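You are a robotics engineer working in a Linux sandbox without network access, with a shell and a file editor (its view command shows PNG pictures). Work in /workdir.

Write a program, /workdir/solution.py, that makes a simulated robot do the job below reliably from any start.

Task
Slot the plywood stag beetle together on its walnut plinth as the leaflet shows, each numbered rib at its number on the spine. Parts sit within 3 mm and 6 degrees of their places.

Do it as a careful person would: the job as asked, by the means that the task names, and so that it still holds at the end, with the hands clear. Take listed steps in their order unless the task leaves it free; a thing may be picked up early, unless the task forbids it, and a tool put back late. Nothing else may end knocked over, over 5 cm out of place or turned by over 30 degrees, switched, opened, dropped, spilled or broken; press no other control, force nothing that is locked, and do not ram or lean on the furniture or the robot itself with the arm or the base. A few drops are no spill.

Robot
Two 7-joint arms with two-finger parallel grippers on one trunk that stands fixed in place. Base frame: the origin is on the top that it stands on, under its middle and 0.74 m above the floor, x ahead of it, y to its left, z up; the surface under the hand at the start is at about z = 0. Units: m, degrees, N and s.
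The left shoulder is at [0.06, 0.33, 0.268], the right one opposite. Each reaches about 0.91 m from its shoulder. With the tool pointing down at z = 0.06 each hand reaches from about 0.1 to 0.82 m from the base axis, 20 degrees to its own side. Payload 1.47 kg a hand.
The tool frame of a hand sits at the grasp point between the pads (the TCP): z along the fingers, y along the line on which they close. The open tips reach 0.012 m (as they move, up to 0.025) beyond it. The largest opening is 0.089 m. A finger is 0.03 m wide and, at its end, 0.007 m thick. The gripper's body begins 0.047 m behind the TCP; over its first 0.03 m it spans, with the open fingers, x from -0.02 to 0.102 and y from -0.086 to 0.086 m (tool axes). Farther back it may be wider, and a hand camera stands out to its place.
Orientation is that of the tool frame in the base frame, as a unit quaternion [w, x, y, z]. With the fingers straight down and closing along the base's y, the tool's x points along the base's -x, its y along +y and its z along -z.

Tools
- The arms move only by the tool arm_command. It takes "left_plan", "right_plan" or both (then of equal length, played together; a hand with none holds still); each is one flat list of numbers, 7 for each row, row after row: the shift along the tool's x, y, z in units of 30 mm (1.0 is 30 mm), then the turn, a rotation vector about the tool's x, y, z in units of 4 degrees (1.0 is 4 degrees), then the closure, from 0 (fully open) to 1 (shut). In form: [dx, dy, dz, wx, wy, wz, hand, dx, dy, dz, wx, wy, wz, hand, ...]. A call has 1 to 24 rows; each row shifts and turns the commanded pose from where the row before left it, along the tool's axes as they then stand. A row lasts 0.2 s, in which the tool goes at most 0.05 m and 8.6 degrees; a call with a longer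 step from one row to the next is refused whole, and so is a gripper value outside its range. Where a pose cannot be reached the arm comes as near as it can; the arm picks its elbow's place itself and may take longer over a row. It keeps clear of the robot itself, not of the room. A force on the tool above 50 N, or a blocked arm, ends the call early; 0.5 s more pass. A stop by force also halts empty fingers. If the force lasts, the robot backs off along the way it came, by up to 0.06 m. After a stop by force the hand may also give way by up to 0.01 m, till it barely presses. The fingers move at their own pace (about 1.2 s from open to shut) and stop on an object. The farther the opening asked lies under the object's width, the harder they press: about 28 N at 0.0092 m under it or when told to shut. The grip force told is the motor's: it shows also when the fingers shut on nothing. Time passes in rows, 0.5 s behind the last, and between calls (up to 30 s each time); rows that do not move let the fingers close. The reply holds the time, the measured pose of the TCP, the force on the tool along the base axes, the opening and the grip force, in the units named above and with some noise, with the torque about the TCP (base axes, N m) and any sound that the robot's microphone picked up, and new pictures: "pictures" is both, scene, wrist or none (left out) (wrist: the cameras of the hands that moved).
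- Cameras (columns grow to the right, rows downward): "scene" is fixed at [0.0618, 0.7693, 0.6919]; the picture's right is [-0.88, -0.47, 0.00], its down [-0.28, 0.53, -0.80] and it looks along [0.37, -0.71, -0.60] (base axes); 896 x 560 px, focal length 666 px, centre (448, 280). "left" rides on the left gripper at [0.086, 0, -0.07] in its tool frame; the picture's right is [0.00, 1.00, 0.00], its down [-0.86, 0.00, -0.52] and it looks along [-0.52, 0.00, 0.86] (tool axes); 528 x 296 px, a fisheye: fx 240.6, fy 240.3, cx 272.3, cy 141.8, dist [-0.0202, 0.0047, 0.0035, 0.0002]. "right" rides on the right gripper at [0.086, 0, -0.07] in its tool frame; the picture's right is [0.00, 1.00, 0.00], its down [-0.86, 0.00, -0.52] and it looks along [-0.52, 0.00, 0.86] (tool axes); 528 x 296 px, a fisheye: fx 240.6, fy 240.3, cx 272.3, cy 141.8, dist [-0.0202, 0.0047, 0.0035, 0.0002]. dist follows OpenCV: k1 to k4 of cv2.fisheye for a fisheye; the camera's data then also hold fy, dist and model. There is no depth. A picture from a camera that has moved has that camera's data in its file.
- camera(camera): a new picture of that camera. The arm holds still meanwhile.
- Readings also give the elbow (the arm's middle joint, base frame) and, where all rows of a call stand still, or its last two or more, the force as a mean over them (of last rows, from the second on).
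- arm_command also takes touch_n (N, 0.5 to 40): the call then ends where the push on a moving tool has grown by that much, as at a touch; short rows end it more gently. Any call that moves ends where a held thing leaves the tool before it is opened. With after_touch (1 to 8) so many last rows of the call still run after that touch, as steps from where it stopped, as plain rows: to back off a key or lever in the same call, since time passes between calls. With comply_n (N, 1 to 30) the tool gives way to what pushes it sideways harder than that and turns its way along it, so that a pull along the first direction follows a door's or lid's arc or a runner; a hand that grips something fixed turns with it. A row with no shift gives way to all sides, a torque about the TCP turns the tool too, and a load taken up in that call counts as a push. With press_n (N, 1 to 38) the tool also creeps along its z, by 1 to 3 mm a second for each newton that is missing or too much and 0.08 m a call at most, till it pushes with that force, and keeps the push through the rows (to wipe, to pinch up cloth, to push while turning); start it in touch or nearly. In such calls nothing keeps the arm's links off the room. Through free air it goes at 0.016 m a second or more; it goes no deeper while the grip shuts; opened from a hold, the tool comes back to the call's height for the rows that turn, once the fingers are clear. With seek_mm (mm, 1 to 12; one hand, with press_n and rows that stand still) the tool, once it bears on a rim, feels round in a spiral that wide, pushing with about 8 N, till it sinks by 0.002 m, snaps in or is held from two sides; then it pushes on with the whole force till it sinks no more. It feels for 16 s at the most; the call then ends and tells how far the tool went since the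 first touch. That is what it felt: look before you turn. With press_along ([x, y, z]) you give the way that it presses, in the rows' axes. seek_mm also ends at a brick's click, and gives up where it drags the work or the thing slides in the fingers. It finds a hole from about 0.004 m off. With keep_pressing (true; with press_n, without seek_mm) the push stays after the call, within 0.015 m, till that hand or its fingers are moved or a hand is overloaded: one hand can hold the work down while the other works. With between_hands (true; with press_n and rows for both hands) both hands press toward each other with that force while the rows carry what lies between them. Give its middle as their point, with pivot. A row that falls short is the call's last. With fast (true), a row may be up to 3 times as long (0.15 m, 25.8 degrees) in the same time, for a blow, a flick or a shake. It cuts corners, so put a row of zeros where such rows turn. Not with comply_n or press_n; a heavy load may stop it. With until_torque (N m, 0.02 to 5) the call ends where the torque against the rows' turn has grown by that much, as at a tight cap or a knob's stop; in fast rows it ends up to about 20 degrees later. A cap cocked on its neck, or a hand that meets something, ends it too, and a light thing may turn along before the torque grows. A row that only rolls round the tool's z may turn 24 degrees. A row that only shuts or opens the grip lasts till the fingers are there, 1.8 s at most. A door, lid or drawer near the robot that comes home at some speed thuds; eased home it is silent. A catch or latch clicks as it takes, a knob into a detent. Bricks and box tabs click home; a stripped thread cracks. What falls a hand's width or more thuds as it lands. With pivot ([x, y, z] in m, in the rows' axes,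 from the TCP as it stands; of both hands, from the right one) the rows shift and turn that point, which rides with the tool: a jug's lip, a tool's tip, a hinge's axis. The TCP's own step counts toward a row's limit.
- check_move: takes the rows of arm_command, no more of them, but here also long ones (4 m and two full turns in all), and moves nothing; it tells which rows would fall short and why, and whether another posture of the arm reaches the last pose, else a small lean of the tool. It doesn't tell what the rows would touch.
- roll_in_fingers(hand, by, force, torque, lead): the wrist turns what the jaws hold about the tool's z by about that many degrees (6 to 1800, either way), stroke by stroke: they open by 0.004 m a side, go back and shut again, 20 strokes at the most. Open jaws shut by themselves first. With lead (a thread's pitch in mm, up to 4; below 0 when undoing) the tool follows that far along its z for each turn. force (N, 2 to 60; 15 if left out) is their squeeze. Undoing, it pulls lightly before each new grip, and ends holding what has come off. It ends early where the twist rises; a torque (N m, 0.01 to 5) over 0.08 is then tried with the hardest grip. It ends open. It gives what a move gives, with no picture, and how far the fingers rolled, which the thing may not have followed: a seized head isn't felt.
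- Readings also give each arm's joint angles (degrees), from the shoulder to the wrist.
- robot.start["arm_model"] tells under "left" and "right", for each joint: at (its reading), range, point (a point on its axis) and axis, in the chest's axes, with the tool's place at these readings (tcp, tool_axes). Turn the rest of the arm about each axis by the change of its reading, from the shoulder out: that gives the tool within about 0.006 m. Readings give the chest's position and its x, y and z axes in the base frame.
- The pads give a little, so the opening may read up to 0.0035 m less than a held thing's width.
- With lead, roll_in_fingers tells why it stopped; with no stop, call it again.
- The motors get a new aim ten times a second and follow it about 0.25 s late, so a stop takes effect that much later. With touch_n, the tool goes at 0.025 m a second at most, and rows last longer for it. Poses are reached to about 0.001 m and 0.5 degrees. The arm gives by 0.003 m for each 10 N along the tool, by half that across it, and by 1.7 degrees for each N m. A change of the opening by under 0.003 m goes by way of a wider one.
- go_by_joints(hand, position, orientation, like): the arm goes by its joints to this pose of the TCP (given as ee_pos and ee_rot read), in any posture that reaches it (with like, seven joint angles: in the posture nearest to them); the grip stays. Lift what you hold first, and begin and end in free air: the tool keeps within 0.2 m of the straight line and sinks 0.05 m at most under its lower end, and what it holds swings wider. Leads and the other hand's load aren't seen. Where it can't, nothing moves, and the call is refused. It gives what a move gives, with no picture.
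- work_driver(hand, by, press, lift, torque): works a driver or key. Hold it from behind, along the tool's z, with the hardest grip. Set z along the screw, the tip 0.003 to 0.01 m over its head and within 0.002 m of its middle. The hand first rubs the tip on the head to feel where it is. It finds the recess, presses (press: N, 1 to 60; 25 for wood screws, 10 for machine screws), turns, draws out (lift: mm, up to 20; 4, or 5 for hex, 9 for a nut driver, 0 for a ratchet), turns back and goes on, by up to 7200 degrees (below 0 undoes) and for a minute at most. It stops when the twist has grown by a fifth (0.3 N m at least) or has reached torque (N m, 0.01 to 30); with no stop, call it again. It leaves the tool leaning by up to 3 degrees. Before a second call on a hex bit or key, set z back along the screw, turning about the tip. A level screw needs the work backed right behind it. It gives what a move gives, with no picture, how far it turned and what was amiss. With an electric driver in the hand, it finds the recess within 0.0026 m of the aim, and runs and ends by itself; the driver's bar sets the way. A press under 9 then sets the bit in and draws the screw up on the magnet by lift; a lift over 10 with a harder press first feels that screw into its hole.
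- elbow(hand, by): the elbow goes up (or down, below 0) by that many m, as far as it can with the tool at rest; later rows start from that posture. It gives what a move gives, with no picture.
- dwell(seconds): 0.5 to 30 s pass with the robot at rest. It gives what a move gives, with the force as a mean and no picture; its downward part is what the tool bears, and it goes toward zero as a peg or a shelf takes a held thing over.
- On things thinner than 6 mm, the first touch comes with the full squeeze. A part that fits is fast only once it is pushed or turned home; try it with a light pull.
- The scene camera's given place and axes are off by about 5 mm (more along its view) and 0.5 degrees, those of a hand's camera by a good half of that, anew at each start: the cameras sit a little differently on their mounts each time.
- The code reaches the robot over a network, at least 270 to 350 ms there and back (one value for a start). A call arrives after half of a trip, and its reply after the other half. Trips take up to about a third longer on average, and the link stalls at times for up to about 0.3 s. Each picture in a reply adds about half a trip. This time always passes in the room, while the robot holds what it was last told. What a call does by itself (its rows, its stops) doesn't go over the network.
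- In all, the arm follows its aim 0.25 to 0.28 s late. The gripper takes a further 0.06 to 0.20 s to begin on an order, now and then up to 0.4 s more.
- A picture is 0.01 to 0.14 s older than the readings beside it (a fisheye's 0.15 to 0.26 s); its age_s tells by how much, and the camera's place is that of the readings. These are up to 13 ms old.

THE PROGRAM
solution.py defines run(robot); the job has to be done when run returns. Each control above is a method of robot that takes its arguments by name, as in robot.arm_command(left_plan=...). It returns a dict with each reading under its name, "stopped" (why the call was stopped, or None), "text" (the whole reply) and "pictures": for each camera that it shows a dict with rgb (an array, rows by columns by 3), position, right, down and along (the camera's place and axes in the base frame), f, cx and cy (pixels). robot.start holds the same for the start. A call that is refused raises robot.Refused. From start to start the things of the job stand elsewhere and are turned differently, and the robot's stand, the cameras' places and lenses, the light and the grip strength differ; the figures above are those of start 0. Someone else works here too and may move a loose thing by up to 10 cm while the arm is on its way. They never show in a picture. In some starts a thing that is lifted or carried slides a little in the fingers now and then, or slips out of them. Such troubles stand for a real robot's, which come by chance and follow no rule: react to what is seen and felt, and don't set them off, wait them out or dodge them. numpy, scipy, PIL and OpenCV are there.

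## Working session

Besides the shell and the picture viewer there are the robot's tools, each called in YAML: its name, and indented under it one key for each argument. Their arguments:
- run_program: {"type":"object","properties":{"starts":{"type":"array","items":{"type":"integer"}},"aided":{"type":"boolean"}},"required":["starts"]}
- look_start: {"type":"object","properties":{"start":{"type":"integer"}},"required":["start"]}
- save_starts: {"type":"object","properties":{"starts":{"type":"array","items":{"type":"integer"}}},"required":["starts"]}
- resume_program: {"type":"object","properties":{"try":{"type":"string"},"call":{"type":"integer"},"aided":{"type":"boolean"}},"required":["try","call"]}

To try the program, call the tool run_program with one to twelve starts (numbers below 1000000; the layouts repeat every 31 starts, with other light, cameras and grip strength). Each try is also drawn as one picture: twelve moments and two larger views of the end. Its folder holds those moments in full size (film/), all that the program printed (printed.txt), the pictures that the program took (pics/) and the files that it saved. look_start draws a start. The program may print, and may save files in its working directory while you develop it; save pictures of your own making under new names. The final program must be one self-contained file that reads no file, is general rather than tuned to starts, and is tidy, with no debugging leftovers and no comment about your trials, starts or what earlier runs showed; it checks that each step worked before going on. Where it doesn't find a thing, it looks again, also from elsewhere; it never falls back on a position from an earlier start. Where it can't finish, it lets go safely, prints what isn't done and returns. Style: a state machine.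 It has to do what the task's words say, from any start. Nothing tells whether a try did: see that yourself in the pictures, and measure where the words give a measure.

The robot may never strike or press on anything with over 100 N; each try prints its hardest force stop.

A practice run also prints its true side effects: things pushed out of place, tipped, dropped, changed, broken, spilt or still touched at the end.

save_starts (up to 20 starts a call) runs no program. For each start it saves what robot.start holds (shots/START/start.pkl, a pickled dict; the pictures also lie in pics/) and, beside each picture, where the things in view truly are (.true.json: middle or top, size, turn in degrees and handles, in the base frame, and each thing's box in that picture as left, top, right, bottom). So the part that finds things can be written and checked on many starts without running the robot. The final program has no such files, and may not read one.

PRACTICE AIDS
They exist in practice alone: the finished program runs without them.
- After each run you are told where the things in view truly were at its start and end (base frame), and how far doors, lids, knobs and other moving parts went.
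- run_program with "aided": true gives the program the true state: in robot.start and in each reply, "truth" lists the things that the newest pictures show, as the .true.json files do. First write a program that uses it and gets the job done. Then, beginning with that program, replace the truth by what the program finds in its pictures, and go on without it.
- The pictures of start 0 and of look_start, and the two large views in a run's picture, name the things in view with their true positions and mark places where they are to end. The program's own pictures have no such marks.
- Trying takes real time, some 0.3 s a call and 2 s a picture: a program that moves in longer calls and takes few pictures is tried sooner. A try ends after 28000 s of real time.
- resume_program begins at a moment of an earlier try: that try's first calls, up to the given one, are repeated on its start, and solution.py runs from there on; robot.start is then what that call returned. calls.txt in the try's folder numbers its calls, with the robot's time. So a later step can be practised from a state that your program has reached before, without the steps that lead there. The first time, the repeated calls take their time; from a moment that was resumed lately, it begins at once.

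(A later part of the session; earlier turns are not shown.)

run_program:
  starts: [3,4,8,16,22,27]
  aided: true

```text
start 3: the program ran to its end; ended at 2964 s after 1357 calls; force stops 0; side effects: none; picture: runs/024_start3/film.png
truly, at the start (base frame, m): walnut plinth middle [0.279, 0.205, 0.012], turned -157.0 degrees; wide leg arch middle [0.466, 0.418, 0.036], turned -93.0 degrees; medium leg arch middle [0.476, 0.544, 0.035], turned -93.0 degrees; narrow leg arch middle [0.426, 0.42, 0.035], turned -93.0 degrees; shell rib middle [0.306, 0.551, 0.022], turned -93.0 degrees; shell rib middle [0.306, 0.425, 0.026], turned -93.0 degrees; shell rib middle [0.374, 0.548, 0.03], turned -93.0 degrees; shell rib middle [0.442, 0.545, 0.032], turned -93.0 degrees; shell rib middle [0.386, 0.421, 0.033], turned -93.0 degrees; shell rib middle [0.408, 0.547, 0.032], turned -93.0 degrees; chest rib middle [0.346, 0.423, 0.028], turned -93.0 degrees; chest rib middle [0.34, 0.55, 0.026], turned -93.0 degrees; neck piece middle [0.389, 0.633, 0.012], turned -35.0 degrees; feeler piece middle [0.266, 0.427, 0.023], turned -93.0 degrees; spine piece middle [0.45, -0.154, 0.042], turned -92.0 degrees; wing rail middle [0.407, -0.089, 0.026], turned -92.0 degrees
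truly, at the end (base frame, m): walnut plinth middle [0.279, 0.205, 0.012], turned -157.0 degrees; wide leg arch middle [0.345, 0.233, 0.042], turned -67.0 degrees; medium leg arch middle [0.284, 0.207, 0.041], turned 113.0 degrees; narrow leg arch middle [0.219, 0.179, 0.041], turned -67.0 degrees; shell rib middle [0.375, 0.246, 0.088], turned 116.0 degrees; shell rib middle [0.355, 0.237, 0.092], turned 115.0 degrees; shell rib middle [0.335, 0.228, 0.095], turned 115.0 degrees; shell rib middle [0.315, 0.22, 0.097], turned 115.0 degrees; shell rib middle [0.294, 0.211, 0.098], turned -64.0 degrees; shell rib middle [0.274, 0.202, 0.097], turned -67.0 degrees; chest rib middle [0.25, 0.192, 0.094], turned 116.0 degrees; chest rib middle [0.23, 0.183, 0.092], turned -67.0 degrees; feeler piece middle [0.186, 0.164, 0.115], turned -67.0 degrees; spine piece middle [0.274, 0.202, 0.082], turned -157.0 degrees; wing rail middle [0.333, 0.206, 0.108], turned 23.0 degrees; wing rail middle [0.316, 0.242, 0.108], turned -157.0 degrees
  found right eye [ 413. -304.   10.] tilt 0 view 19
  found left eye [ 511. -194.   10.] tilt 0 view 22
  found neck [390. 633.  12.] tilt 0 view 25
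DROP rib 8 call 297 view 81
Trouble: the rib 8 has left the fingers
  found rib 8 [444. 456.  19.] tilt 90 view 109
DROP neck call 397 view 117
Trouble: the neck has left the fingers
  found neck [317. 658.   3.] tilt 90 view 133
DROP left wing rail call 472 view 141
Trouble: the left wing rail has left the fingers
  found left wing rail [ 415. -105.   19.] tilt 90 view 157
DROP right wing rail call 610 view 165
Trouble: the right wing rail has left the fingers
  found right wing rail [ 361. -222.   19.] tilt 90 view 181
DROP left eye call 700 view 194
Trouble: the left eye has left the fingers
  found left eye [ 524. -317.    7.] tilt 90 view 210
Trouble: the left arm finds no clear way
Trouble: the right eye was not gripped
Trouble: the right eye is not where it was
  found right eye [ 323. -338.    7.] tilt 90 view 233
Trouble: the right hand met something
Trouble: the right hand met something
Trouble: the right hand met something
DROP feeler call 1031 view 276
Trouble: the feeler has left the fingers
  found feeler [249. 442.  19.] tilt 90 view 292
Trouble: the feeler was not gripped
The beetle is complete.

start 4: the program ran to its end; ended at 1781 s after 863 calls; force stops 0; side effects: none; picture: runs/024_start4/film.png
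truly, at the start (base frame, m): walnut plinth middle [0.293, -0.083, 0.012], turned -30.0 degrees; wide leg arch middle [0.461, 0.122, 0.036], turned -90.0 degrees; medium leg arch middle [0.465, 0.248, 0.035], turned -90.0 degrees; narrow leg arch middle [0.421, 0.122, 0.035], turned -90.0 degrees; shell rib middle [0.295, 0.248, 0.022], turned -90.0 degrees; shell rib middle [0.301, 0.122, 0.026], turned -90.0 degrees; shell rib middle [0.363, 0.248, 0.03], turned -90.0 degrees; shell rib middle [0.431, 0.248, 0.032], turned -90.0 degrees; shell rib middle [0.381, 0.122, 0.033], turned -90.0 degrees; shell rib middle [0.397, 0.248, 0.032], turned -90.0 degrees; chest rib middle [0.341, 0.122, 0.028], turned -90.0 degrees; chest rib middle [0.329, 0.248, 0.026], turned -90.0 degrees; neck piece middle [0.522, 0.232, 0.012], turned -175.0 degrees; feeler piece middle [0.261, 0.122, 0.023], turned -90.0 degrees; spine piece middle [0.474, -0.451, 0.042], turned -89.0 degrees; wing rail middle [0.428, -0.388, 0.026], turned -89.0 degrees
truly, at the end (base frame, m): walnut plinth middle [0.293, -0.083, 0.012], turned -30.0 degrees; wide leg arch middle [0.231, -0.047, 0.042], turned -120.0 degrees; medium leg arch middle [0.288, -0.08, 0.041], turned 60.0 degrees; narrow leg arch middle [0.35, -0.116, 0.041], turned -120.0 degrees; shell rib middle [0.203, -0.031, 0.088], turned -120.0 degrees; shell rib middle [0.221, -0.042, 0.092], turned -123.0 degrees; shell rib middle [0.241, -0.053, 0.095], turned 57.0 degrees; shell rib middle [0.26, -0.064, 0.097], turned 57.0 degrees; shell rib middle [0.279, -0.075, 0.099], turned 57.0 degrees; shell rib middle [0.298, -0.086, 0.097], turned -120.0 degrees; chest rib middle [0.32, -0.099, 0.094], turned -120.0 degrees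; chest rib middle [0.212, 0.292, 0.013], turned -91.0 degrees; neck piece middle [0.522, 0.232, 0.012], turned -175.0 degrees; feeler piece middle [0.246, 0.121, 0.023], turned -90.0 degrees; spine piece middle [0.297, -0.086, 0.082], turned -30.0 degrees; wing rail middle [0.428, -0.388, 0.026], turned -89.0 degrees
  found right eye [ 385. -609.   10.] tilt 0 view 19
  found left eye [ 317. -229.   10.] tilt 0 view 22
  found neck [522. 232.  12.] tilt 0 view 25
DROP wide leg arch call 62 view 26
Trouble: the wide leg arch has left the fingers
  found wide leg arch [453. 139.  19.] tilt 90 view 42
Trouble: the wide leg arch was not gripped
Trouble: the wide leg arch is not where it was
  found wide leg arch [521. 135.  11.] tilt 92 view 63
Trouble: the narrow leg arch is not where it was
DROP narrow leg arch call 307 view 90
Trouble: the narrow leg arch has left the fingers
  found narrow leg arch [389. 140.  37.] tilt 45 view 106
DROP rib 5 call 490 view 139
Trouble: the rib 5 has left the fingers
DROP rib 8 call 655 view 168
Trouble: the rib 8 has left the fingers
Trouble: the rib 8 was not gripped
Trouble: the rib 8 was not gripped
Trouble: the rib 8 was not gripped
Trouble: the rib 8 was not gripped
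Trouble: the rib 8 was not gripped
Trouble: the rib 8 was not gripped
Trouble: the rib 8 was not gripped
Trouble: the rib 8 was not gripped
Trouble: the rib 8 was not gripped
Not done: rib 8, neck, left wing rail, right wing rail, head, left eye, right eye, title plate, feeler

start 8: the program ran to its end; ended at 2181 s after 1037 calls; force stops 0; side effects: none; picture: runs/024_start8/film.png
truly, at the start (base frame, m): walnut plinth middle [0.246, 0.159, 0.012], turned -164.0 degrees; wide leg arch middle [0.461, 0.422, 0.036], turned -90.0 degrees; medium leg arch middle [0.465, 0.548, 0.035], turned -90.0 degrees; narrow leg arch middle [0.421, 0.422, 0.035], turned -90.0 degrees; shell rib middle [0.295, 0.548, 0.022], turned -90.0 degrees; shell rib middle [0.301, 0.422, 0.026], turned -90.0 degrees; shell rib middle [0.363, 0.548, 0.03], turned -90.0 degrees; shell rib middle [0.431, 0.548, 0.032], turned -90.0 degrees; shell rib middle [0.381, 0.422, 0.033], turned -90.0 degrees; shell rib middle [0.397, 0.548, 0.032], turned -90.0 degrees; chest rib middle [0.341, 0.422, 0.028], turned -90.0 degrees; chest rib middle [0.329, 0.548, 0.026], turned -90.0 degrees; neck piece middle [0.532, 0.439, 0.012], turned -11.0 degrees; feeler piece middle [0.261, 0.422, 0.023], turned -90.0 degrees; spine piece middle [0.473, -0.152, 0.042], turned -94.0 degrees; wing rail middle [0.433, -0.085, 0.026], turned -94.0 degrees
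truly, at the end (base frame, m): walnut plinth middle [0.246, 0.159, 0.012], turned -164.0 degrees; wide leg arch middle [0.315, 0.179, 0.042], turned -74.0 degrees; medium leg arch middle [0.252, 0.16, 0.041], turned -74.0 degrees; narrow leg arch middle [0.184, 0.14, 0.041], turned 106.0 degrees; shell rib middle [0.347, 0.187, 0.088], turned 106.0 degrees; shell rib middle [0.326, 0.182, 0.092], turned 108.0 degrees; shell rib middle [0.305, 0.175, 0.095], turned 108.0 degrees; shell rib middle [0.284, 0.169, 0.097], turned 107.0 degrees; shell rib middle [0.262, 0.163, 0.098], turned -72.0 degrees; shell rib middle [0.241, 0.157, 0.097], turned 106.0 degrees; chest rib middle [0.216, 0.15, 0.094], turned 109.0 degrees; chest rib middle [0.195, 0.144, 0.092], turned -71.0 degrees; feeler piece middle [0.149, 0.13, 0.115], turned 106.0 degrees; spine piece middle [0.242, 0.157, 0.082], turned -164.0 degrees; wing rail middle [0.3, 0.153, 0.108], turned -164.0 degrees; wing rail middle [0.288, 0.191, 0.108], turned -164.0 degrees
  found right eye [ 546. -196.   10.] tilt 0 view 19
  found left eye [221. -92.  10.] tilt 0 view 22
  found neck [532. 439.  12.] tilt 0 view 25
DROP neck call 315 view 86
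Trouble: the neck has left the fingers
  found neck [548. 451.  12.] tilt 0 view 99
DROP left wing rail call 372 view 105
Trouble: the left wing rail has left the fingers
  found left wing rail [425. -68.  36.] tilt 0 view 121
DROP right wing rail call 435 view 127
Trouble: the right wing rail has left the fingers
  found right wing rail [ 429. -214.   36.] tilt 0 view 143
Trouble: the right hand met something
Trouble: the right hand met something
Trouble: the right hand met something
Trouble: the right hand met something
DROP feeler call 844 view 214
Trouble: the feeler has left the fingers
  found feeler [253. 458.  33.] tilt 0 view 230
The beetle is complete.

start 16: the program ran to its end; ended at 3187 s after 1489 calls; force stops 0; side effects: none; picture: runs/024_start16/film.png
truly, at the start (base frame, m): walnut plinth middle [0.197, 0.175, 0.012], turned 89.0 degrees; wide leg arch middle [0.461, 0.422, 0.036], turned -90.0 degrees; medium leg arch middle [0.465, 0.548, 0.035], turned -90.0 degrees; narrow leg arch middle [0.421, 0.422, 0.035], turned -90.0 degrees; shell rib middle [0.295, 0.548, 0.022], turned -90.0 degrees; shell rib middle [0.301, 0.422, 0.026], turned -90.0 degrees; shell rib middle [0.363, 0.548, 0.03], turned -90.0 degrees; shell rib middle [0.431, 0.548, 0.032], turned -90.0 degrees; shell rib middle [0.381, 0.422, 0.033], turned -90.0 degrees; shell rib middle [0.397, 0.548, 0.032], turned -90.0 degrees; chest rib middle [0.341, 0.422, 0.028], turned -90.0 degrees; chest rib middle [0.329, 0.548, 0.026], turned -90.0 degrees; neck piece middle [0.57, 0.432, 0.012], turned 96.0 degrees; feeler piece middle [0.261, 0.422, 0.023], turned -90.0 degrees; spine piece middle [0.463, -0.157, 0.042], turned -90.0 degrees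; wing rail middle [0.418, -0.093, 0.026], turned -90.0 degrees
truly, at the end (base frame, m): walnut plinth middle [0.197, 0.175, 0.012], turned 89.0 degrees; wide leg arch middle [0.195, 0.103, 0.042], turned 179.0 degrees; medium leg arch middle [0.197, 0.169, 0.041], turned 179.0 degrees; narrow leg arch middle [0.199, 0.24, 0.041], turned -1.0 degrees; shell rib middle [0.194, 0.07, 0.088], turned 179.0 degrees; shell rib middle [0.195, 0.092, 0.092], turned -2.0 degrees; shell rib middle [0.196, 0.114, 0.095], turned 179.0 degrees; shell rib middle [0.196, 0.136, 0.097], turned -1.0 degrees; shell rib middle [0.197, 0.158, 0.098], turned 179.0 degrees; shell rib middle [0.197, 0.18, 0.097], turned 178.0 degrees; chest rib middle [0.198, 0.206, 0.094], turned -4.0 degrees; chest rib middle [0.199, 0.228, 0.092], turned 178.0 degrees; feeler piece middle [0.261, 0.422, 0.023], turned -90.0 degrees; spine piece middle [0.197, 0.18, 0.082], turned 89.0 degrees; wing rail middle [0.176, 0.126, 0.108], turned -92.0 degrees; wing rail middle [0.216, 0.125, 0.108], turned 89.0 degrees
  found right eye [ 225. -154.   10.] tilt 0 view 19
  found left eye [ 517. -149.   10.] tilt 0 view 22
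  found neck [570. 431.  12.] tilt 0 view 24
DROP rib 2 call 172 view 50
Trouble: the rib 2 has left the fingers
  found rib 2 [316. 451.  19.] tilt 90 view 72
DROP rib 5 call 339 view 95
Trouble: the rib 5 has left the fingers
  found rib 5 [356. 414.  19.] tilt 90 view 116
DROP neck call 504 view 139
Trouble: the neck has left the fingers
  found neck [563. 452.  12.] tilt 0 view 152
DROP left wing rail call 625 view 158
Trouble: the left wing rail has left the fingers
  found left wing rail [ 427. -108.   19.] tilt 90 view 174
DROP right eye call 773 view 196
Trouble: the right eye has left the fingers
  found right eye [ 206. -156.    7.] tilt 90 view 209
Trouble: the right eye is out of reach
  found right eye [ 207. -156.    7.] tilt 90 view 222
Trouble: the right eye is out of reach
  found right eye [ 206. -156.    7.] tilt 90 view 235
Trouble: the right eye is out of reach
  found right eye [ 207. -156.    7.] tilt 90 view 248
Trouble: the right eye is out of reach
  found right eye [ 206. -156.    7.] tilt 90 view 261
Trouble: the right eye is out of reach
  found right eye [ 207. -156.    7.] tilt 90 view 274
Trouble: the right eye is out of reach
  found right eye [ 206. -156.    7.] tilt 90 view 287
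Trouble: the right eye is out of reach
  found right eye [ 207. -156.    7.] tilt 90 view 300
Trouble: the right eye is out of reach
  found right eye [ 206. -156.    7.] tilt 90 view 313
Trouble: the right eye is out of reach
Not done: right eye, title plate, feeler

start 22: the program ran to its end; ended at 1795 s after 792 calls; force stops 0; side effects: none; picture: runs/024_start22/film.png
truly, at the start (base frame, m): walnut plinth middle [0.275, 0.116, 0.012], turned 5.0 degrees; wide leg arch middle [0.461, 0.372, 0.036], turned -90.0 degrees; medium leg arch middle [0.465, 0.498, 0.035], turned -90.0 degrees; narrow leg arch middle [0.421, 0.372, 0.035], turned -90.0 degrees; shell rib middle [0.295, 0.498, 0.022], turned -90.0 degrees; shell rib middle [0.301, 0.372, 0.026], turned -90.0 degrees; shell rib middle [0.363, 0.498, 0.03], turned -90.0 degrees; shell rib middle [0.431, 0.498, 0.032], turned -90.0 degrees; shell rib middle [0.381, 0.372, 0.033], turned -90.0 degrees; shell rib middle [0.397, 0.498, 0.032], turned -90.0 degrees; chest rib middle [0.341, 0.372, 0.028], turned -90.0 degrees; chest rib middle [0.329, 0.498, 0.026], turned -90.0 degrees; neck piece middle [0.537, 0.393, 0.012], turned -70.0 degrees; feeler piece middle [0.261, 0.372, 0.023], turned -90.0 degrees; spine piece middle [0.473, -0.208, 0.042], turned -94.0 degrees; wing rail middle [0.432, -0.142, 0.026], turned -94.0 degrees
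truly, at the end (base frame, m): walnut plinth middle [0.275, 0.116, 0.012], turned 5.0 degrees; wide leg arch middle [0.204, 0.109, 0.042], turned 95.0 degrees; medium leg arch middle [0.269, 0.115, 0.041], turned 95.0 degrees; narrow leg arch middle [0.34, 0.122, 0.041], turned 95.0 degrees; shell rib middle [0.171, 0.106, 0.088], turned 93.0 degrees; shell rib middle [0.193, 0.108, 0.092], turned 94.0 degrees; shell rib middle [0.215, 0.11, 0.095], turned -86.0 degrees; shell rib middle [0.236, 0.112, 0.097], turned 94.0 degrees; shell rib middle [0.258, 0.114, 0.098], turned -86.0 degrees; shell rib middle [0.28, 0.116, 0.097], turned 98.0 degrees; chest rib middle [0.306, 0.119, 0.094], turned -82.0 degrees; chest rib middle [0.328, 0.121, 0.092], turned -85.0 degrees; neck piece middle [0.352, 0.123, 0.08], turned -85.0 degrees; feeler piece middle [0.376, 0.125, 0.115], turned -84.0 degrees; spine piece middle [0.28, 0.116, 0.082], turned 5.0 degrees; wing rail middle [0.224, 0.131, 0.108], turned 5.0 degrees
  found right eye [228.  -6.  10.] tilt 0 view 19
  found left eye [209. -77.  10.] tilt 0 view 22
  found neck [538. 392.  12.] tilt 0 view 25
DROP spine call 130 view 41
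Trouble: the spine has left the fingers
  found spine [ 451. -191.   37.] tilt 58 view 57
Trouble: the left wing rail is not where it was
DROP left wing rail call 473 view 132
Trouble: the left wing rail has left the fingers
  found left wing rail [ 398. -151.   36.] tilt 0 view 148
The beetle is complete.

start 27: the program ran to its end; ended at 3977 s after 1797 calls; force stops 0; side effects: none; picture: runs/024_start27/film.png
truly, at the start (base frame, m): walnut plinth middle [0.228, 0.197, 0.012], turned 101.0 degrees; wide leg arch middle [0.422, 0.488, 0.036], turned -92.0 degrees; medium leg arch middle [0.431, 0.614, 0.035], turned -92.0 degrees; narrow leg arch middle [0.382, 0.489, 0.035], turned -92.0 degrees; shell rib middle [0.261, 0.619, 0.022], turned -92.0 degrees; shell rib middle [0.263, 0.493, 0.026], turned -92.0 degrees; shell rib middle [0.329, 0.617, 0.03], turned -92.0 degrees; shell rib middle [0.397, 0.615, 0.032], turned -92.0 degrees; shell rib middle [0.343, 0.491, 0.033], turned -92.0 degrees; shell rib middle [0.363, 0.616, 0.032], turned -92.0 degrees; chest rib middle [0.303, 0.492, 0.028], turned -92.0 degrees; chest rib middle [0.295, 0.618, 0.026], turned -92.0 degrees; neck piece middle [0.241, 0.369, 0.012], turned -117.0 degrees; feeler piece middle [0.223, 0.495, 0.023], turned -92.0 degrees; spine piece middle [0.377, -0.116, 0.042], turned -92.0 degrees; wing rail middle [0.334, -0.05, 0.026], turned -92.0 degrees
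truly, at the end (base frame, m): walnut plinth middle [0.228, 0.197, 0.012], turned 101.0 degrees; wide leg arch middle [0.242, 0.127, 0.042], turned -169.0 degrees; medium leg arch middle [0.229, 0.191, 0.041], turned -169.0 degrees; narrow leg arch middle [0.216, 0.261, 0.041], turned 11.0 degrees; shell rib middle [0.249, 0.094, 0.088], turned 9.0 degrees; shell rib middle [0.245, 0.116, 0.092], turned 11.0 degrees; shell rib middle [0.24, 0.138, 0.095], turned -169.0 degrees; shell rib middle [0.236, 0.159, 0.097], turned -169.0 degrees; shell rib middle [0.231, 0.181, 0.098], turned 11.0 degrees; shell rib middle [0.227, 0.202, 0.097], turned -169.0 degrees; chest rib middle [0.222, 0.228, 0.094], turned 9.0 degrees; chest rib middle [0.218, 0.249, 0.092], turned -169.0 degrees; feeler piece middle [0.226, 0.454, 0.019], turned -78.0 degrees; spine piece middle [0.227, 0.202, 0.082], turned 101.0 degrees; wing rail middle [0.218, 0.144, 0.108], turned -79.0 degrees; wing rail middle [0.258, 0.152, 0.108], turned 101.0 degrees
  found right eye [387.  91.  10.] tilt 0 view 19
  found left eye [412.  18.  10.] tilt 0 view 22
  found neck [241. 369.  12.] tilt 0 view 25
DROP rib 2 call 180 view 55
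Trouble: the rib 2 has left the fingers
  found rib 2 [241. 512.  24.] tilt 77 view 71
DROP feeler call 222 view 72
Trouble: the feeler has left the fingers
  found feeler [231. 455.  22.] tilt 80 view 91
Trouble: the rib 2 is out of reach
  found rib 2 [248. 511.  19.] tilt 90 view 107
DROP rib 4 call 443 view 120
Trouble: the rib 4 has left the fingers
  found rib 4 [442. 681.  21.] tilt 81 view 139
Trouble: the rib 4 is out of reach
  found rib 4 [443. 680.  19.] tilt 85 view 155
DROP rib 7 call 679 view 173
Trouble: the rib 7 has left the fingers
  found rib 7 [281. 523.  19.] tilt 90 view 189
DROP neck call 780 view 202
Trouble: the neck has left the fingers
  found neck [236. 363.  12.] tilt 0 view 215
DROP left wing rail call 846 view 221
Trouble: the left wing rail has left the fingers
  found left wing rail [319. -48.  19.] tilt 90 view 237
Trouble: the right wing rail has left the fingers
DROP right wing rail call 980 view 264
Trouble: the right wing rail has left the fingers
  found right wing rail [ 296. -172.   19.] tilt 90 view 280
Trouble: the right eye has left the fingers
Trouble: the left arm was stopped: stopped (left hand): the held thing left the tool; the commanded pose is now the measured one
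  found right eye [346.  24.  10.] tilt 0 view 313
Trouble: the right eye does not go in
Trouble: the right eye does not go in
Trouble: the right eye does not go in
Trouble: the right eye does not go in
Trouble: the right eye does not go in
Trouble: the right eye does not go in
Trouble: the right eye does not go in
Trouble: the right eye does not go in
Not done: right eye, title plate, feeler
```

```bash
cd /workdir && L=runs/024_start4/log.txt; n=$(grep -n "== recover rib 8" $L | sed -n 2p | cut -d: -f1); sed -n "$((n-20)),$((n))p" $L | cut -c1-220; echo; echo START8; L=runs/024_start8/log.txt; for k in 4 5 7; do n=$(grep -n "== recover" $L | sed -n ${k}p | cut -d: -f1); sed -n "$((n-6)),$((n))p" $L | cut -c1-230; done
```

```text
   #684 t=1604 l r1 {'pictures': 'wrist'} at [278.7 257.5 201.9] err [-0.2 -0.4  0.1] F [-0.1 -0.1  0. ] gap 12.8 
   #685 t=1606 l go  at [326.8 271.1 154.9] err [ 0.1  0.4 -0.7] F [-1.  -0.1 -0.6] gap 12.8 [  3. -31.   1. 157.  14.  59.  58.]
   #686 t=1607 l r1 {'pictures': 'wrist'} at [326.4 270.9 155. ] err [-0.3  0.2 -0.6] F [-0.3  0.1  0.3] gap 12.8 
     fit v180 0.40 | rib 8 [ 0.4  1.2 -1.6 -2.5  0.  -0.5] | rib 8 39/96
     fit v180 0.51 | rib 8 [ 0.   0.5 -0.  -4.  -0.   0. ] | rib 8 68/132
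== choose rib 8
== approach rib 8
   #687 t=1610 r r1  at [  64.2 -483.2  332. ] err [ 0.2 -0.4  0. ] F [-0.1 -0.1  0. ] gap 19.9 
   #688 t=1613 l go  at [257.7 528.3 330.6] err [-0.3  0.3  0.6] F [0.2 0.  0.4] gap 12.8 [-44. -39.  -1. 134.  -0.  85.   1.]
   #689 t=1616 r go  at [ 417.3 -455.9  369.6] err [-0.8 -0.7 -0.2] F [ 0.5 -0.2  0.6] gap 19.9 [-25. -26.  -0. 121.  10.  77. -34.]
   #690 t=1619 r go  at [ 539.8 -136.2  276.6] err [ 0.3 -1.   1.1] F [-0.2 -0.5 -0.2] gap 19.9 [ 15.   5.   4. 104.   7.  68. -31.]
   #691 t=1622 r go  at [320.5 224.7 105.3] err [ 0.9 -0.7  0.3] F [-0.2  0.3  0.3] gap 19.9 [ 63.  36.   1.  87.   3.  59. -28.]
   #692 t=1624 r r1 {'pictures': 'wrist'} at [319.3 225.1 105.2] err [-0.3 -0.3  0.2] F [-0.   0.3  0.1] gap 19.9 
     fit v181 0.85 | rack of the ribs [-0.1  0.1  0.   0.   0.   0.1] | rack of the ribs 105/112
     fit v181 0.64 | rib 8 [-0.  -0.  -0.  -0.5  0.  -0. ] | rib 8 36/54
== grip rib 8
   #693 t=1628 r r13 {'touch_n': 4} at [316.2 225.5  45.4] err [0.9 0.1 0.3] F [ 0.  -0.7 -0.2] gap 19.9 
   #694 t=1629 r r1  at [316.  225.4  45.1] err [ 0.7 -0.  -0. ] F [ 0.2 -0.1 -0. ] gap 0.0 
   #695 t=1630 r r1  at [316.  225.4  45. ] err [ 0.7 -0.  -0.1] F [-0.1  0.2 -0.2] gap 20.1 
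   #696 t=1633 r r8  at [320.2 224.8 104.7] err [ 0.8 -0.6 -0.3] F [0.  0.2 0.2] gap 20.1 
== recover rib 8

START8
== carry title plate
   #618 t=1494 l go  at [257.6 528.2 330.1] err [-0.4  0.2  0.1] F [-1.2  0.3 -0.2] gap 19.6 [-43. -39.  -1. 134.  -1.  85.   1.]
   #619 t=1496 r r4  at [376.5 -80.  190.4] err [-1.1  0.7  0.4] F [ 0.6 -0.1  0.3] gap 75.9 
   #620 t=1499 r go  at [281.1 201.2 189.7] err [-0.7  0.2 -0.3] F [ 0.   0.3 -0.4] gap 75.9 [ 66.  22.   1.  94.  -1.  64. -39.]
   #621 t=1503 r r17 {'touch_n': 6} at [254.3 220.2 132.8] err [0. 0. 0.] F [0.5 0.6 0.4] gap 75.9  stopped in row 10 (right hand): the force on the tool changed by as much as was asked; the commanded pose now lies on the row's li
   #622 t=1505 r r5  at [280.7 199.2 190.6] err [-1.1 -1.8  0.6] F [-0.2 -0.1  1.4] gap 75.9 
== recover title plate
     fit v173 0.94 | plinth [-0.  -0.4  0.   0.   0.   0.1] rack of the ribs [0. 0. 0. 0. 0. 0.] rack of the spine [ 0. -0.  0.  0.  0. -0.] | plinth 801/943 rack of the ribs 1109/1111 rack of the spine 1365/1424
== carry title plate
   #647 t=1562 r go  at [ 438.9 -452.7  341.8] err [ 0. -0.  0.] F [-0.1 -0.7 -0.5] gap 75.9 [-21. -23.  -1. 124.   7.  71. -40.]
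   #648 t=1565 r go  at [282.  201.5 189.7] err [ 0.   0.6 -0.3] F [ 0.5 -0.7 -1. ] gap 75.9 [ 68.  22.  -0.  94.   0.  64. -39.]
   #649 t=1569 r r17 {'touch_n': 6} at [258.9 217.3 138.1] err [0. 0. 0.] F [0.  0.7 0.2] gap 75.9  stopped in row 9 (right hand): the force on the tool changed by as much as was asked; the commanded pose now lies on the row's lin
   #650 t=1570 r r4  at [281.  200.8 190. ] err [-1.  -0.1  0. ] F [ 0.2 -0.2 -1.6] gap 75.9 
== recover title plate
== carry title plate
   #765 t=1794 l go  at [258.1 527.5 329.6] err [ 0.1 -0.5 -0.4] F [-0.9 -0.2  0.2] gap 19.6 [-44. -39.  -1. 134.  -1.  85.   1.]
   #766 t=1797 r go  at [ 387.2 -437.6  378.5] err [ 0.3 -0.3  0.2] F [-0.5 -0.6 -0.5] gap 75.9 [-22. -33.  -1. 125.   8.  79. -40.]
   #767 t=1800 r go  at [282.2 201.4 189.4] err [ 0.2  0.7 -0.6] F [-0.6 -0.1 -0.3] gap 75.9 [ 67.  22.  -0.  94.   0.  64. -39.]
   #768 t=1804 r r17 {'touch_n': 6} at [258.9 217.3 138.9] err [0. 0. 0.] F [-0.7 -0.8  0.3] gap 75.9  stopped in row 9 (right hand): the force on the tool changed by as much as was asked; the commanded pose now lies on the row's 
   #769 t=1805 r r4  at [282.1 199.7 190.2] err [ 0.1 -1.   0.2] F [ 0.  -0.8  0.1] gap 75.9 
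== recover title plate
```

```bash
cd /workdir && L=runs/024_start27/log.txt; grep -n "== recover right eye" $L | head -4; for k in 1 2; do n=$(grep -n "== recover right eye" $L | sed -n ${k}p | cut -d: -f1); sed -n "$((n-5)),$((n))p" $L | cut -c1-260; done;  n=$(grep -n "== recover right eye" $L | sed -n 3p | cut -d: -f1); sed -n "$((n-62)),$((n-25))p" $L | cut -c1-170; cat dev/v.py
```

```text
1814:== recover right eye
1817:== recover right eye
1920:== recover right eye
1971:== recover right eye
== grip right eye
   #1158 t=3055 l r13 {'touch_n': 4} at [385.8  89.   37. ] err [0.1 0.6 0.6] F [-0.2 -0.1 -0.1] gap 27.1 
   #1159 t=3057 l r1  at [385.6  89.1  36.8] err [-0.1  0.7  0.4] F [-0.3 -0.  -0.2] gap 12.8 
   #1160 t=3059 l r8  at [384.9  87.1  97. ] err [-0.8 -1.3  0.6] F [-0.3  0.3 -0.5] gap 12.8 
== carry right eye
== recover right eye
   #1160 t=3059 l r8  at [384.9  87.1  97. ] err [-0.8 -1.3  0.6] F [-0.3  0.3 -0.5] gap 12.8 
== carry right eye
== recover right eye
== survey right eye
   #1161 t=3062 l go  at [385.7  88.4 187.7] err [ 197.4 -100.6 -147.5] F [ 0.1  0.7 -0.9] gap 0.2 [ 47.  -2.   4. 128. -30.  68. 126.] stopped (left hand): the held thing left the tool; the commanded pose is now the measured one
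== recover right eye
== approach right eye
   #1195 t=3166 l r1  at [370.6  43.3 129.7] err [-0.3  0.1  0.1] F [0.1 0.2 0. ] gap 22.9 
   #1196 t=3169 l go  at [346.3  34.8  93. ] err [ 0.1 -0.   0.1] F [ 0.4 -0.1  0.4] gap 22.9 [ 38.   2.   8. 140.  -1.  39. -44.]
   #1197 t=3170 l r1 {'pictures': 'wrist'} at [346.6  34.8  93.1] err [ 0.4 -0.   0.2] F [-0.3  0.1 -0.1] gap 22.9 
     fit v313 0.79 | right eye [ 0.2 -0.8  0.   0.   0.   0. ] | right eye 15/17
== grip right eye
   #1198 t=3174 l r13 {'touch_n': 4} at [346.   34.4  32.5] err [-0.4  0.4 -0.4] F [-0.8 -0.2  0.1] gap 22.9 
   #1199 t=3175 l r1  at [345.9  34.4  32.5] err [-0.5  0.4 -0.4] F [-0.2  0.  -0. ] gap 12.7 
   #1200 t=3178 l r8  at [345.9  34.4  92.3] err [-0.5  0.4 -0.6] F [0.7 0.6 0.2] gap 12.7 
== carry right eye
   #1201 t=3180 l r4  at [346.   33.8 191.8] err [-0.4 -0.2  1.8] F [ 0.7 -0.1  0.6] gap 12.7 
   #1202 t=3185 l go  at [491.7  72.6 334.9] err [-0.3  0.2 -0.2] F [-1.1  0.2 -0.5] gap 12.7 [ 38. -22. -11. 143. 128.  25.  47.]
   REFUSED go_by_joints it found no way there; nothing moved {'hand': 'left', 'position': [0.2173416208227265, 0.3335440318072376, 0.19], 'orientation': [-0.0009257590193
   #1203 t=3189 l go  at [216.8 333.5 239.6] err [-0.5 -0.  -0.4] F [-0.2 -0.3  0.8] gap 12.7 [ 31. -36. -18. 145. 168. -70. 121.]
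   #1204 t=3194 l r12 {'touch_n': 6} at [216.4 333.5 147.2] err [-0.9 -0.   0.9] F [-0.3 -0.5 -0.5] gap 12.7 
== align right eye
   #1205 t=3196 r go  at [ 456.4 -394.8  332.9] err [0.7 0.9 0.3] F [ 0.2  0.3 -0.2] gap 13.0 [-22. -35.   1. 142.  34.  52.  31.]
   #1206 t=3200 r go  at [249.6 164.6 246.5] err [ 0.4 -0.2  0.4] F [-0.1  0.6  0.5] gap 13.0 [ 60.  -6.   4. 133.  56.  29.  98.]
   #1207 t=3201 r r1 {'pictures': 'wrist'} at [249.6 164.7 246.3] err [ 0.4 -0.1  0.2] F [-0.  -0.3 -0.2] gap 13.0 
   #1208 t=3202 l r1 {'pictures': 'wrist'} at [216.4 333.5 147.1] err [-0.9 -0.   0.8] F [-0.1 -0.3  0.4] gap 12.7 
     fit v315 0.89 | plinth [-0.1  0.2  0.   0.   0.   0.1] | plinth 84/86
     fit v315 0.91 | head [ 0.1  0.1 -0.2 -0.   0.  -0.2] | head 279/310
     fit v315 0.56 | right eye [-0.  -0.1 -0.1  0.  -0.   0. ] | right eye 19/32
     fit v315 0.54 | right eye [-0.  -0.1 -0.4  0.3 -0.   0. ] | right eye 19/33
== insert right eye
   #1209 t=3205 l r5 {'touch_n': 3} at [216.4 333.5 133.8] err [-0.5 -0.3  0.2] F [0.  0.2 0.5] gap 12.7 
   #1210 t=3208 l r18 {'touch_n': 1.5} at [216.5 334.1 129.5] err [0. 0. 0.] F [-0.1  0.1 -0.4] rot [-0.03 -0.21  0.1 ] gap 12.7  stopped in row 12 (left hand): the force
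   #1211 t=3210 l r3  at [217.8 334.4 132.6] err [ 0.9  0.6 -0.5] F [-0.3 -0.4  0.8] gap 12.7 
   #1212 t=3213 l r17 {'touch_n': 1.5} at [217.9 333.5 129.5] err [0. 0. 0.] F [-0.4  1.3  0.4] rot [-0.31  0.17  0.17] gap 12.7  stopped in row 11 (left hand): the force
   #1213 t=3214 l r3  at [216.4 334.3 132.3] err [-0.5  0.8 -0.8] F [-0.7  0.6 -0.1] gap 12.7 
   #1214 t=3217 l r17 {'touch_n': 1.5} at [215.9 333.7 129.6] err [0. 0. 0.] F [0.2 0.2 1.3] rot [ 0.36  0.07 -0.32] gap 12.7  stopped in row 8 (left hand): the force on 
   #1215 t=3218 l r3  at [217.4 335.  132.3] err [ 0.3  1.  -0.8] F [-0.2  0.1  0.3] gap 12.7 
   #1216 t=3221 l r17 {'touch_n': 1.5} at [217.6 333.7 129.2] err [0. 0. 0.] F [0.1 0.3 0.3] rot [-0.02 -0.21 -0.4 ] gap 12.7  stopped in row 9 (left hand): the force on 
   #1217 t=3222 l r3  at [216.6 334.3 133.5] err [0.1 0.6 0.4] F [0.4 1.2 0. ] gap 12.7 
   #1218 t=3225 l r17 {'touch_n': 1.5} at [216.8 334.1 129.6] err [0. 0. 0.] F [-0.1 -0.8  0.1] rot [-0.23  0.26  0.17] gap 12.7  stopped in row 9 (left hand): the force 
   #1219 t=3226 l r3  at [216.6 333.5 133.6] err [-0.7  0.   0.5] F [-0.3 -0.4  0.8] gap 12.7 
   #1220 t=3229 l r17 {'touch_n': 1.5} at [216.9 333.5 129.4] err [0. 0. 0.] F [ 0.1 -0.9  1.2] rot [ 0.05 -0.12  0.58] gap 12.7  stopped in row 10 (left hand): the force
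   #1221 t=3231 l r3  at [216.5 334.3 132.7] err [-0.2  0.  -0.4] F [0.8 0.4 0.5] gap 12.7 
"""python dev/v.py RUN START:VIEW[:thing][:stateview] ... -> pics/v.png  (overlay, state as at the given later view)"""
exec(open('/workdir/dev/off.py').read())
import os
run=sys.argv[1]; ims=[]; labs=[]; C={}
for a in sys.argv[2:]:
    s,v,*r=a.split(':'); v=int(v)
    if s not in C: C[s]=views_of(run,s,True)[0]
    V=C[s]; kit=Kit(); w=V[int(r[1])] if len(r)>1 else V[v]; N=restore(kit,w)
    name=r[0] if r and r[0] else V[v].tag.split(' ',1)[1]
    if name=='-': ims.append(255*(V[v].image/255)**0.7)
    else: ims.append(overlay(V[v],[N[name]],kit.things(),int(os.environ.get('Z',3)),(528,296)))
    labs.append('%s v%d %s %s'%(s,v,V[v].arm.name,V[v].tag))
sheet(ims,int(os.environ.get('C',3)),'v',labs)
```

```bash
cd /workdir; ls; wc -l src/*; ls runs | tail -30
```

```text
dev
lib_truth.py
log.txt
mk.sh
pics
runs
shots
solution.py
src
start0
    74 src/a_head.py
   183 src/b_shapes.py
   298 src/c_kit.py
   230 src/d_vision.py
   242 src/e_survey.py
   186 src/f_reach.py
   321 src/g_arm.py
   216 src/h_scout.py
   193 src/i_plan.py
   220 src/j_job.py
  2163 total
019_start8
019_start9
020_start10
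021_start31
021_start33
021_start37
021_start38
021_start41
021_start42
021_start44
021_start45
021_start46
021_start47
021_start51
021_start61
022_start38
023_start62
023_start63
023_start65
023_start66
023_start67
023_start70
023_start71
023_start74
024_start16
024_start22
024_start27
024_start3
024_start4
024_start8
```

```bash
cd /workdir; cat src/j_job.py
```

```text
# ---------------------------------------------------------------- the job

PATIENCE = 9   # troubles put up with on the way from one seated part to the next


class Job:
    """The state machine: each state does one step, checks it, and returns the next state.

    survey > choose > approach > grip > carry > (hand_over > carry) > align > insert > (draw_plinth) > release >
    verify > choose ... > review > finish. A Trouble leads through recover to survey, choose or carry, or at
    last to give_up.
    """

    def __init__(self, robot):
        self.kit = Kit()
        self.arms = left, right = Arm(robot, self.kit, "left"), Arm(robot, self.kit, "right")
        left.other, right.other = right, left
        self.scout, self.planner = Scout(self.kit, self.arms), Planner(self.kit, self.arms)
        self.early = []   # parts to be set aside before the model shuts them in
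        self.part = self.stance = self.grasp = None
        self.surveyed, self.troubles = False, Counter()

    def run(self):
        state = self.survey
        while state:
            try:
                state = state()
            except Trouble as trouble:
                state = self.recover(trouble)

    @property
    def stage(self):
        return len(self.kit.todo())

    @property
    def holding(self):
        return self.part is not None and self.part.held

    def resume(self):
        return self.carry if self.holding else self.choose

    def recover(self, trouble):
        print("Trouble:", trouble)
        if isinstance(trouble, Lost) and trouble.thing in self.kit.parts:
            trouble.thing.lose()
        elif self.stance and not isinstance(trouble, Lost):
            self.planner.failures += [self.stance] * (3 if isinstance(trouble, NoWay) else 1)
        self.surveyed &= not isinstance(trouble, Surprise)
        self.stance = None
        self.troubles[self.stage] += 1
        if self.troubles[self.stage] > PATIENCE:
            return self.give_up
        return self.resume if self.surveyed else self.survey

    # ---- fetching a part

    def survey(self):
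        self.scout.survey()
        self.surveyed = True
        self.early = [part for count, part in enumerate(self.kit.todo())
                      if count and not part.held and self.planner.shut_in(part, count)]
        return self.resume

    def choose(self):
        if not self.kit.todo():
            return self.review
        due = self.kit.todo()[0]
        for self.part in (*self.early, due, *self.kit.around(due)):
            self.stance = self.planner.take(self.part, self.kit.earlier(self.part))
            can_wait = self.part in self.early and self.part is not due and self.stance.cost > 2.5 * DETOUR
            if self.stance and (not can_wait or self.planner.shut_in(self.part, 1)):
                return self.approach
        raise Lost(due, "is out of reach") if due.parent is None else Surprise(f"the {due.name} is out of reach")

    def approach(self):
        part, stance = self.part, self.stance
        part.attach(part.parent, stance.pose)
        stance.arm.set_gap(stance.gap)
        stance.arm.hover(stance)
        views = [stance.arm.picture()]
        self.scout.confirm(views, part.root)
        if part.parent and self.scout.fit(views, part, IN_SLOT, (3, 2)).denies(part, 0.35):
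            raise Lost(part)
        return self.grip if max(separation(part.pose, stance.pose)) < 5 else self.choose

    def grip(self):
        arm = self.stance.arm
        goal = self.part.goal
        half_in = self.part.parent is goal.base and separation(self.part.local, goal.place)[0] < goal.snug + 3
        self.close_on_part(self.stance)
        if half_in:
            self.stance = self.stance._replace(seat=goal)
            return self.insert
        arm.move((shift(z=14) @ arm.aim, 4), (self.stance.back @ arm.aim, 15))
        return self.carry

    def close_on_part(self, stance):
        arm, part, grasp = stance.arm, self.part, stance.grasp
        tool = part.pose @ grasp.tool
        legs = [(shift(*share * stance.back[:3, 3]) @ tool, pace) for share, pace in ((0.7, 10), (0.15, 5), (0, 2.5))]
        arrived = arm.move(*legs, touch_n=4)
        if arrived:
            arm.set_gap(0)
        if not arrived or not -3.5 < arm.gap - grasp.width < 2.5:
            arm.set_gap(stance.gap)
            arm.move((stance.back @ tool, 8))
            raise Trouble(f"the {part.name} was not gripped")
        along, _, deep = (inverse(arm.pose) @ tool)[:3, 3]
        part.parent, part.local, self.grasp = arm, shift(along, 0, deep) @ inverse(grasp.tool), grasp

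    # ---- putting it in

    def carry(self):
        self.stance = self.planner.give(self.part, self.grasp, self.kit.earlier(self.part))
        if not self.stance:
            raise Trouble(f"the {self.part.name} cannot be put anywhere")
        if self.stance.taker:
            return self.hand_over
        self.stance.arm.hover(self.stance)
        return self.align

    def has_slid(self, views):
        """Finds the part in the fingers. Tells whether the grasp has changed so much that a new plan is due."""
        self.scout.find_in_fingers(views, self.part, 0.1 if self.troubles[self.stage] else 0.35)
        tool = inverse(self.part.local)
        slid = max(separation(tool, self.grasp.tool)) > 3.5
        if slid:
            self.grasp = self.grasp._replace(tool=tool)
        return slid

    def hand_over(self):
        giver, taker = self.stance, self.stance.taker
        giver.arm.go(giver.tool, giver.joints)
        if self.has_slid(self.scout.watch(giver, self.part) + [giver.arm.picture()]):
            return self.carry
        taker.arm.set_gap(taker.gap)
        taker.arm.hover(taker, priority=False)
        self.close_on_part(taker)
        giver.arm.set_gap(giver.gap)
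        giver.arm.move((giver.back @ giver.arm.aim, 6))
        return self.carry

    def align(self):
        stance, base = self.stance, self.stance.seat.base
        views = self.scout.watch(stance, self.part) + [stance.arm.picture()]
        self.scout.confirm(views, base.root)
        if base.parent:
            self.scout.fit(views, base, IN_MODEL, (3, 2))
        return self.carry if self.has_slid(views) else self.insert

    def insert(self):
        part, arm, seat = self.part, self.stance.arm, self.stance.seat
        twins = (seat.pose @ symmetry for symmetry in part.turns)
        tool = min(twins, key=lambda twin: separation(twin, self.stance.pose)[1]) @ inverse(part.local)
        part.haunts = [seat, *part.haunts[:1]]
        over = shift(z=min(seat.stroke + 3, (arm.aim - tool)[2, 3])) @ tool
        if not (arm.move((over, 3), touch_n=3) and arm.lower(tool, seat)):
            arm.move((shift(z=seat.stroke + 15) @ arm.aim, 4))
            raise Trouble(f"the {part.name} does not go in")
        return self.draw_plinth if seat is self.kit.arches[1].goal else self.release

    def draw_plinth(self):
        """Where the robot's own body bars a later goal, draws the plinth away a little by its middle arch."""
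        arm, way = self.stance.arm, self.planner.plinth_shift()
        if way.any():
            start = arm.aim
            arm.other.make_way(arm.balls(arm.joints))
            arm.move((shift(*way) @ start, 2), touch_n=20)
            self.kit.plinth.local = shift(*(arm.pose - start)[:2, 3]) @ self.kit.plinth.local
        return self.release

    def release(self):
        arm = self.stance.arm
        self.part.sit(self.stance.seat)
        arm.let_go(self.stance.gap)
        if self.part in self.early:
            self.early.remove(self.part)
        return self.verify

    def verify(self):
        views = [arm.picture() for arm in self.arms]
        self.scout.confirm(views, self.part.root)
        if not self.scout.sits_well(views, self.part):
            raise Lost(self.part, "does not sit well")
        return self.choose

    # ---- ending

    def review(self):
        views = self.scout.circle_plinth(70)
        self.scout.confirm(views, self.kit.plinth)
        for part in self.kit.parts:
            part.done = self.scout.sits_well(views, part)
        return self.finish

    def give_up(self):
        """Sets down what a hand still holds, on a free spot if the hand can get to one."""
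        with suppress(Trouble):
            if self.holding:
                arm, stance = self.part.parent, self.planner.to_table(self.part, self.grasp)
                with suppress(NoWay):
                    if stance:
                        arm.hover(stance)
                arm.move((shift(z=-arm.aim[2, 3]) @ arm.aim, 3), touch_n=2)
                self.part.attach(None, self.part.pose)
                arm.let_go(opening(self.grasp, 10))
        return self.finish

    def finish(self):
        for arm in self.arms:
            with suppress(Trouble):
                arm.go(arm.parking(45, 300))
        left = ", ".join(part.name for part in self.kit.todo())
        print(f"Not done: {left}" if left else "The beetle is complete.")


def run(robot):
    Job(robot).run()
```

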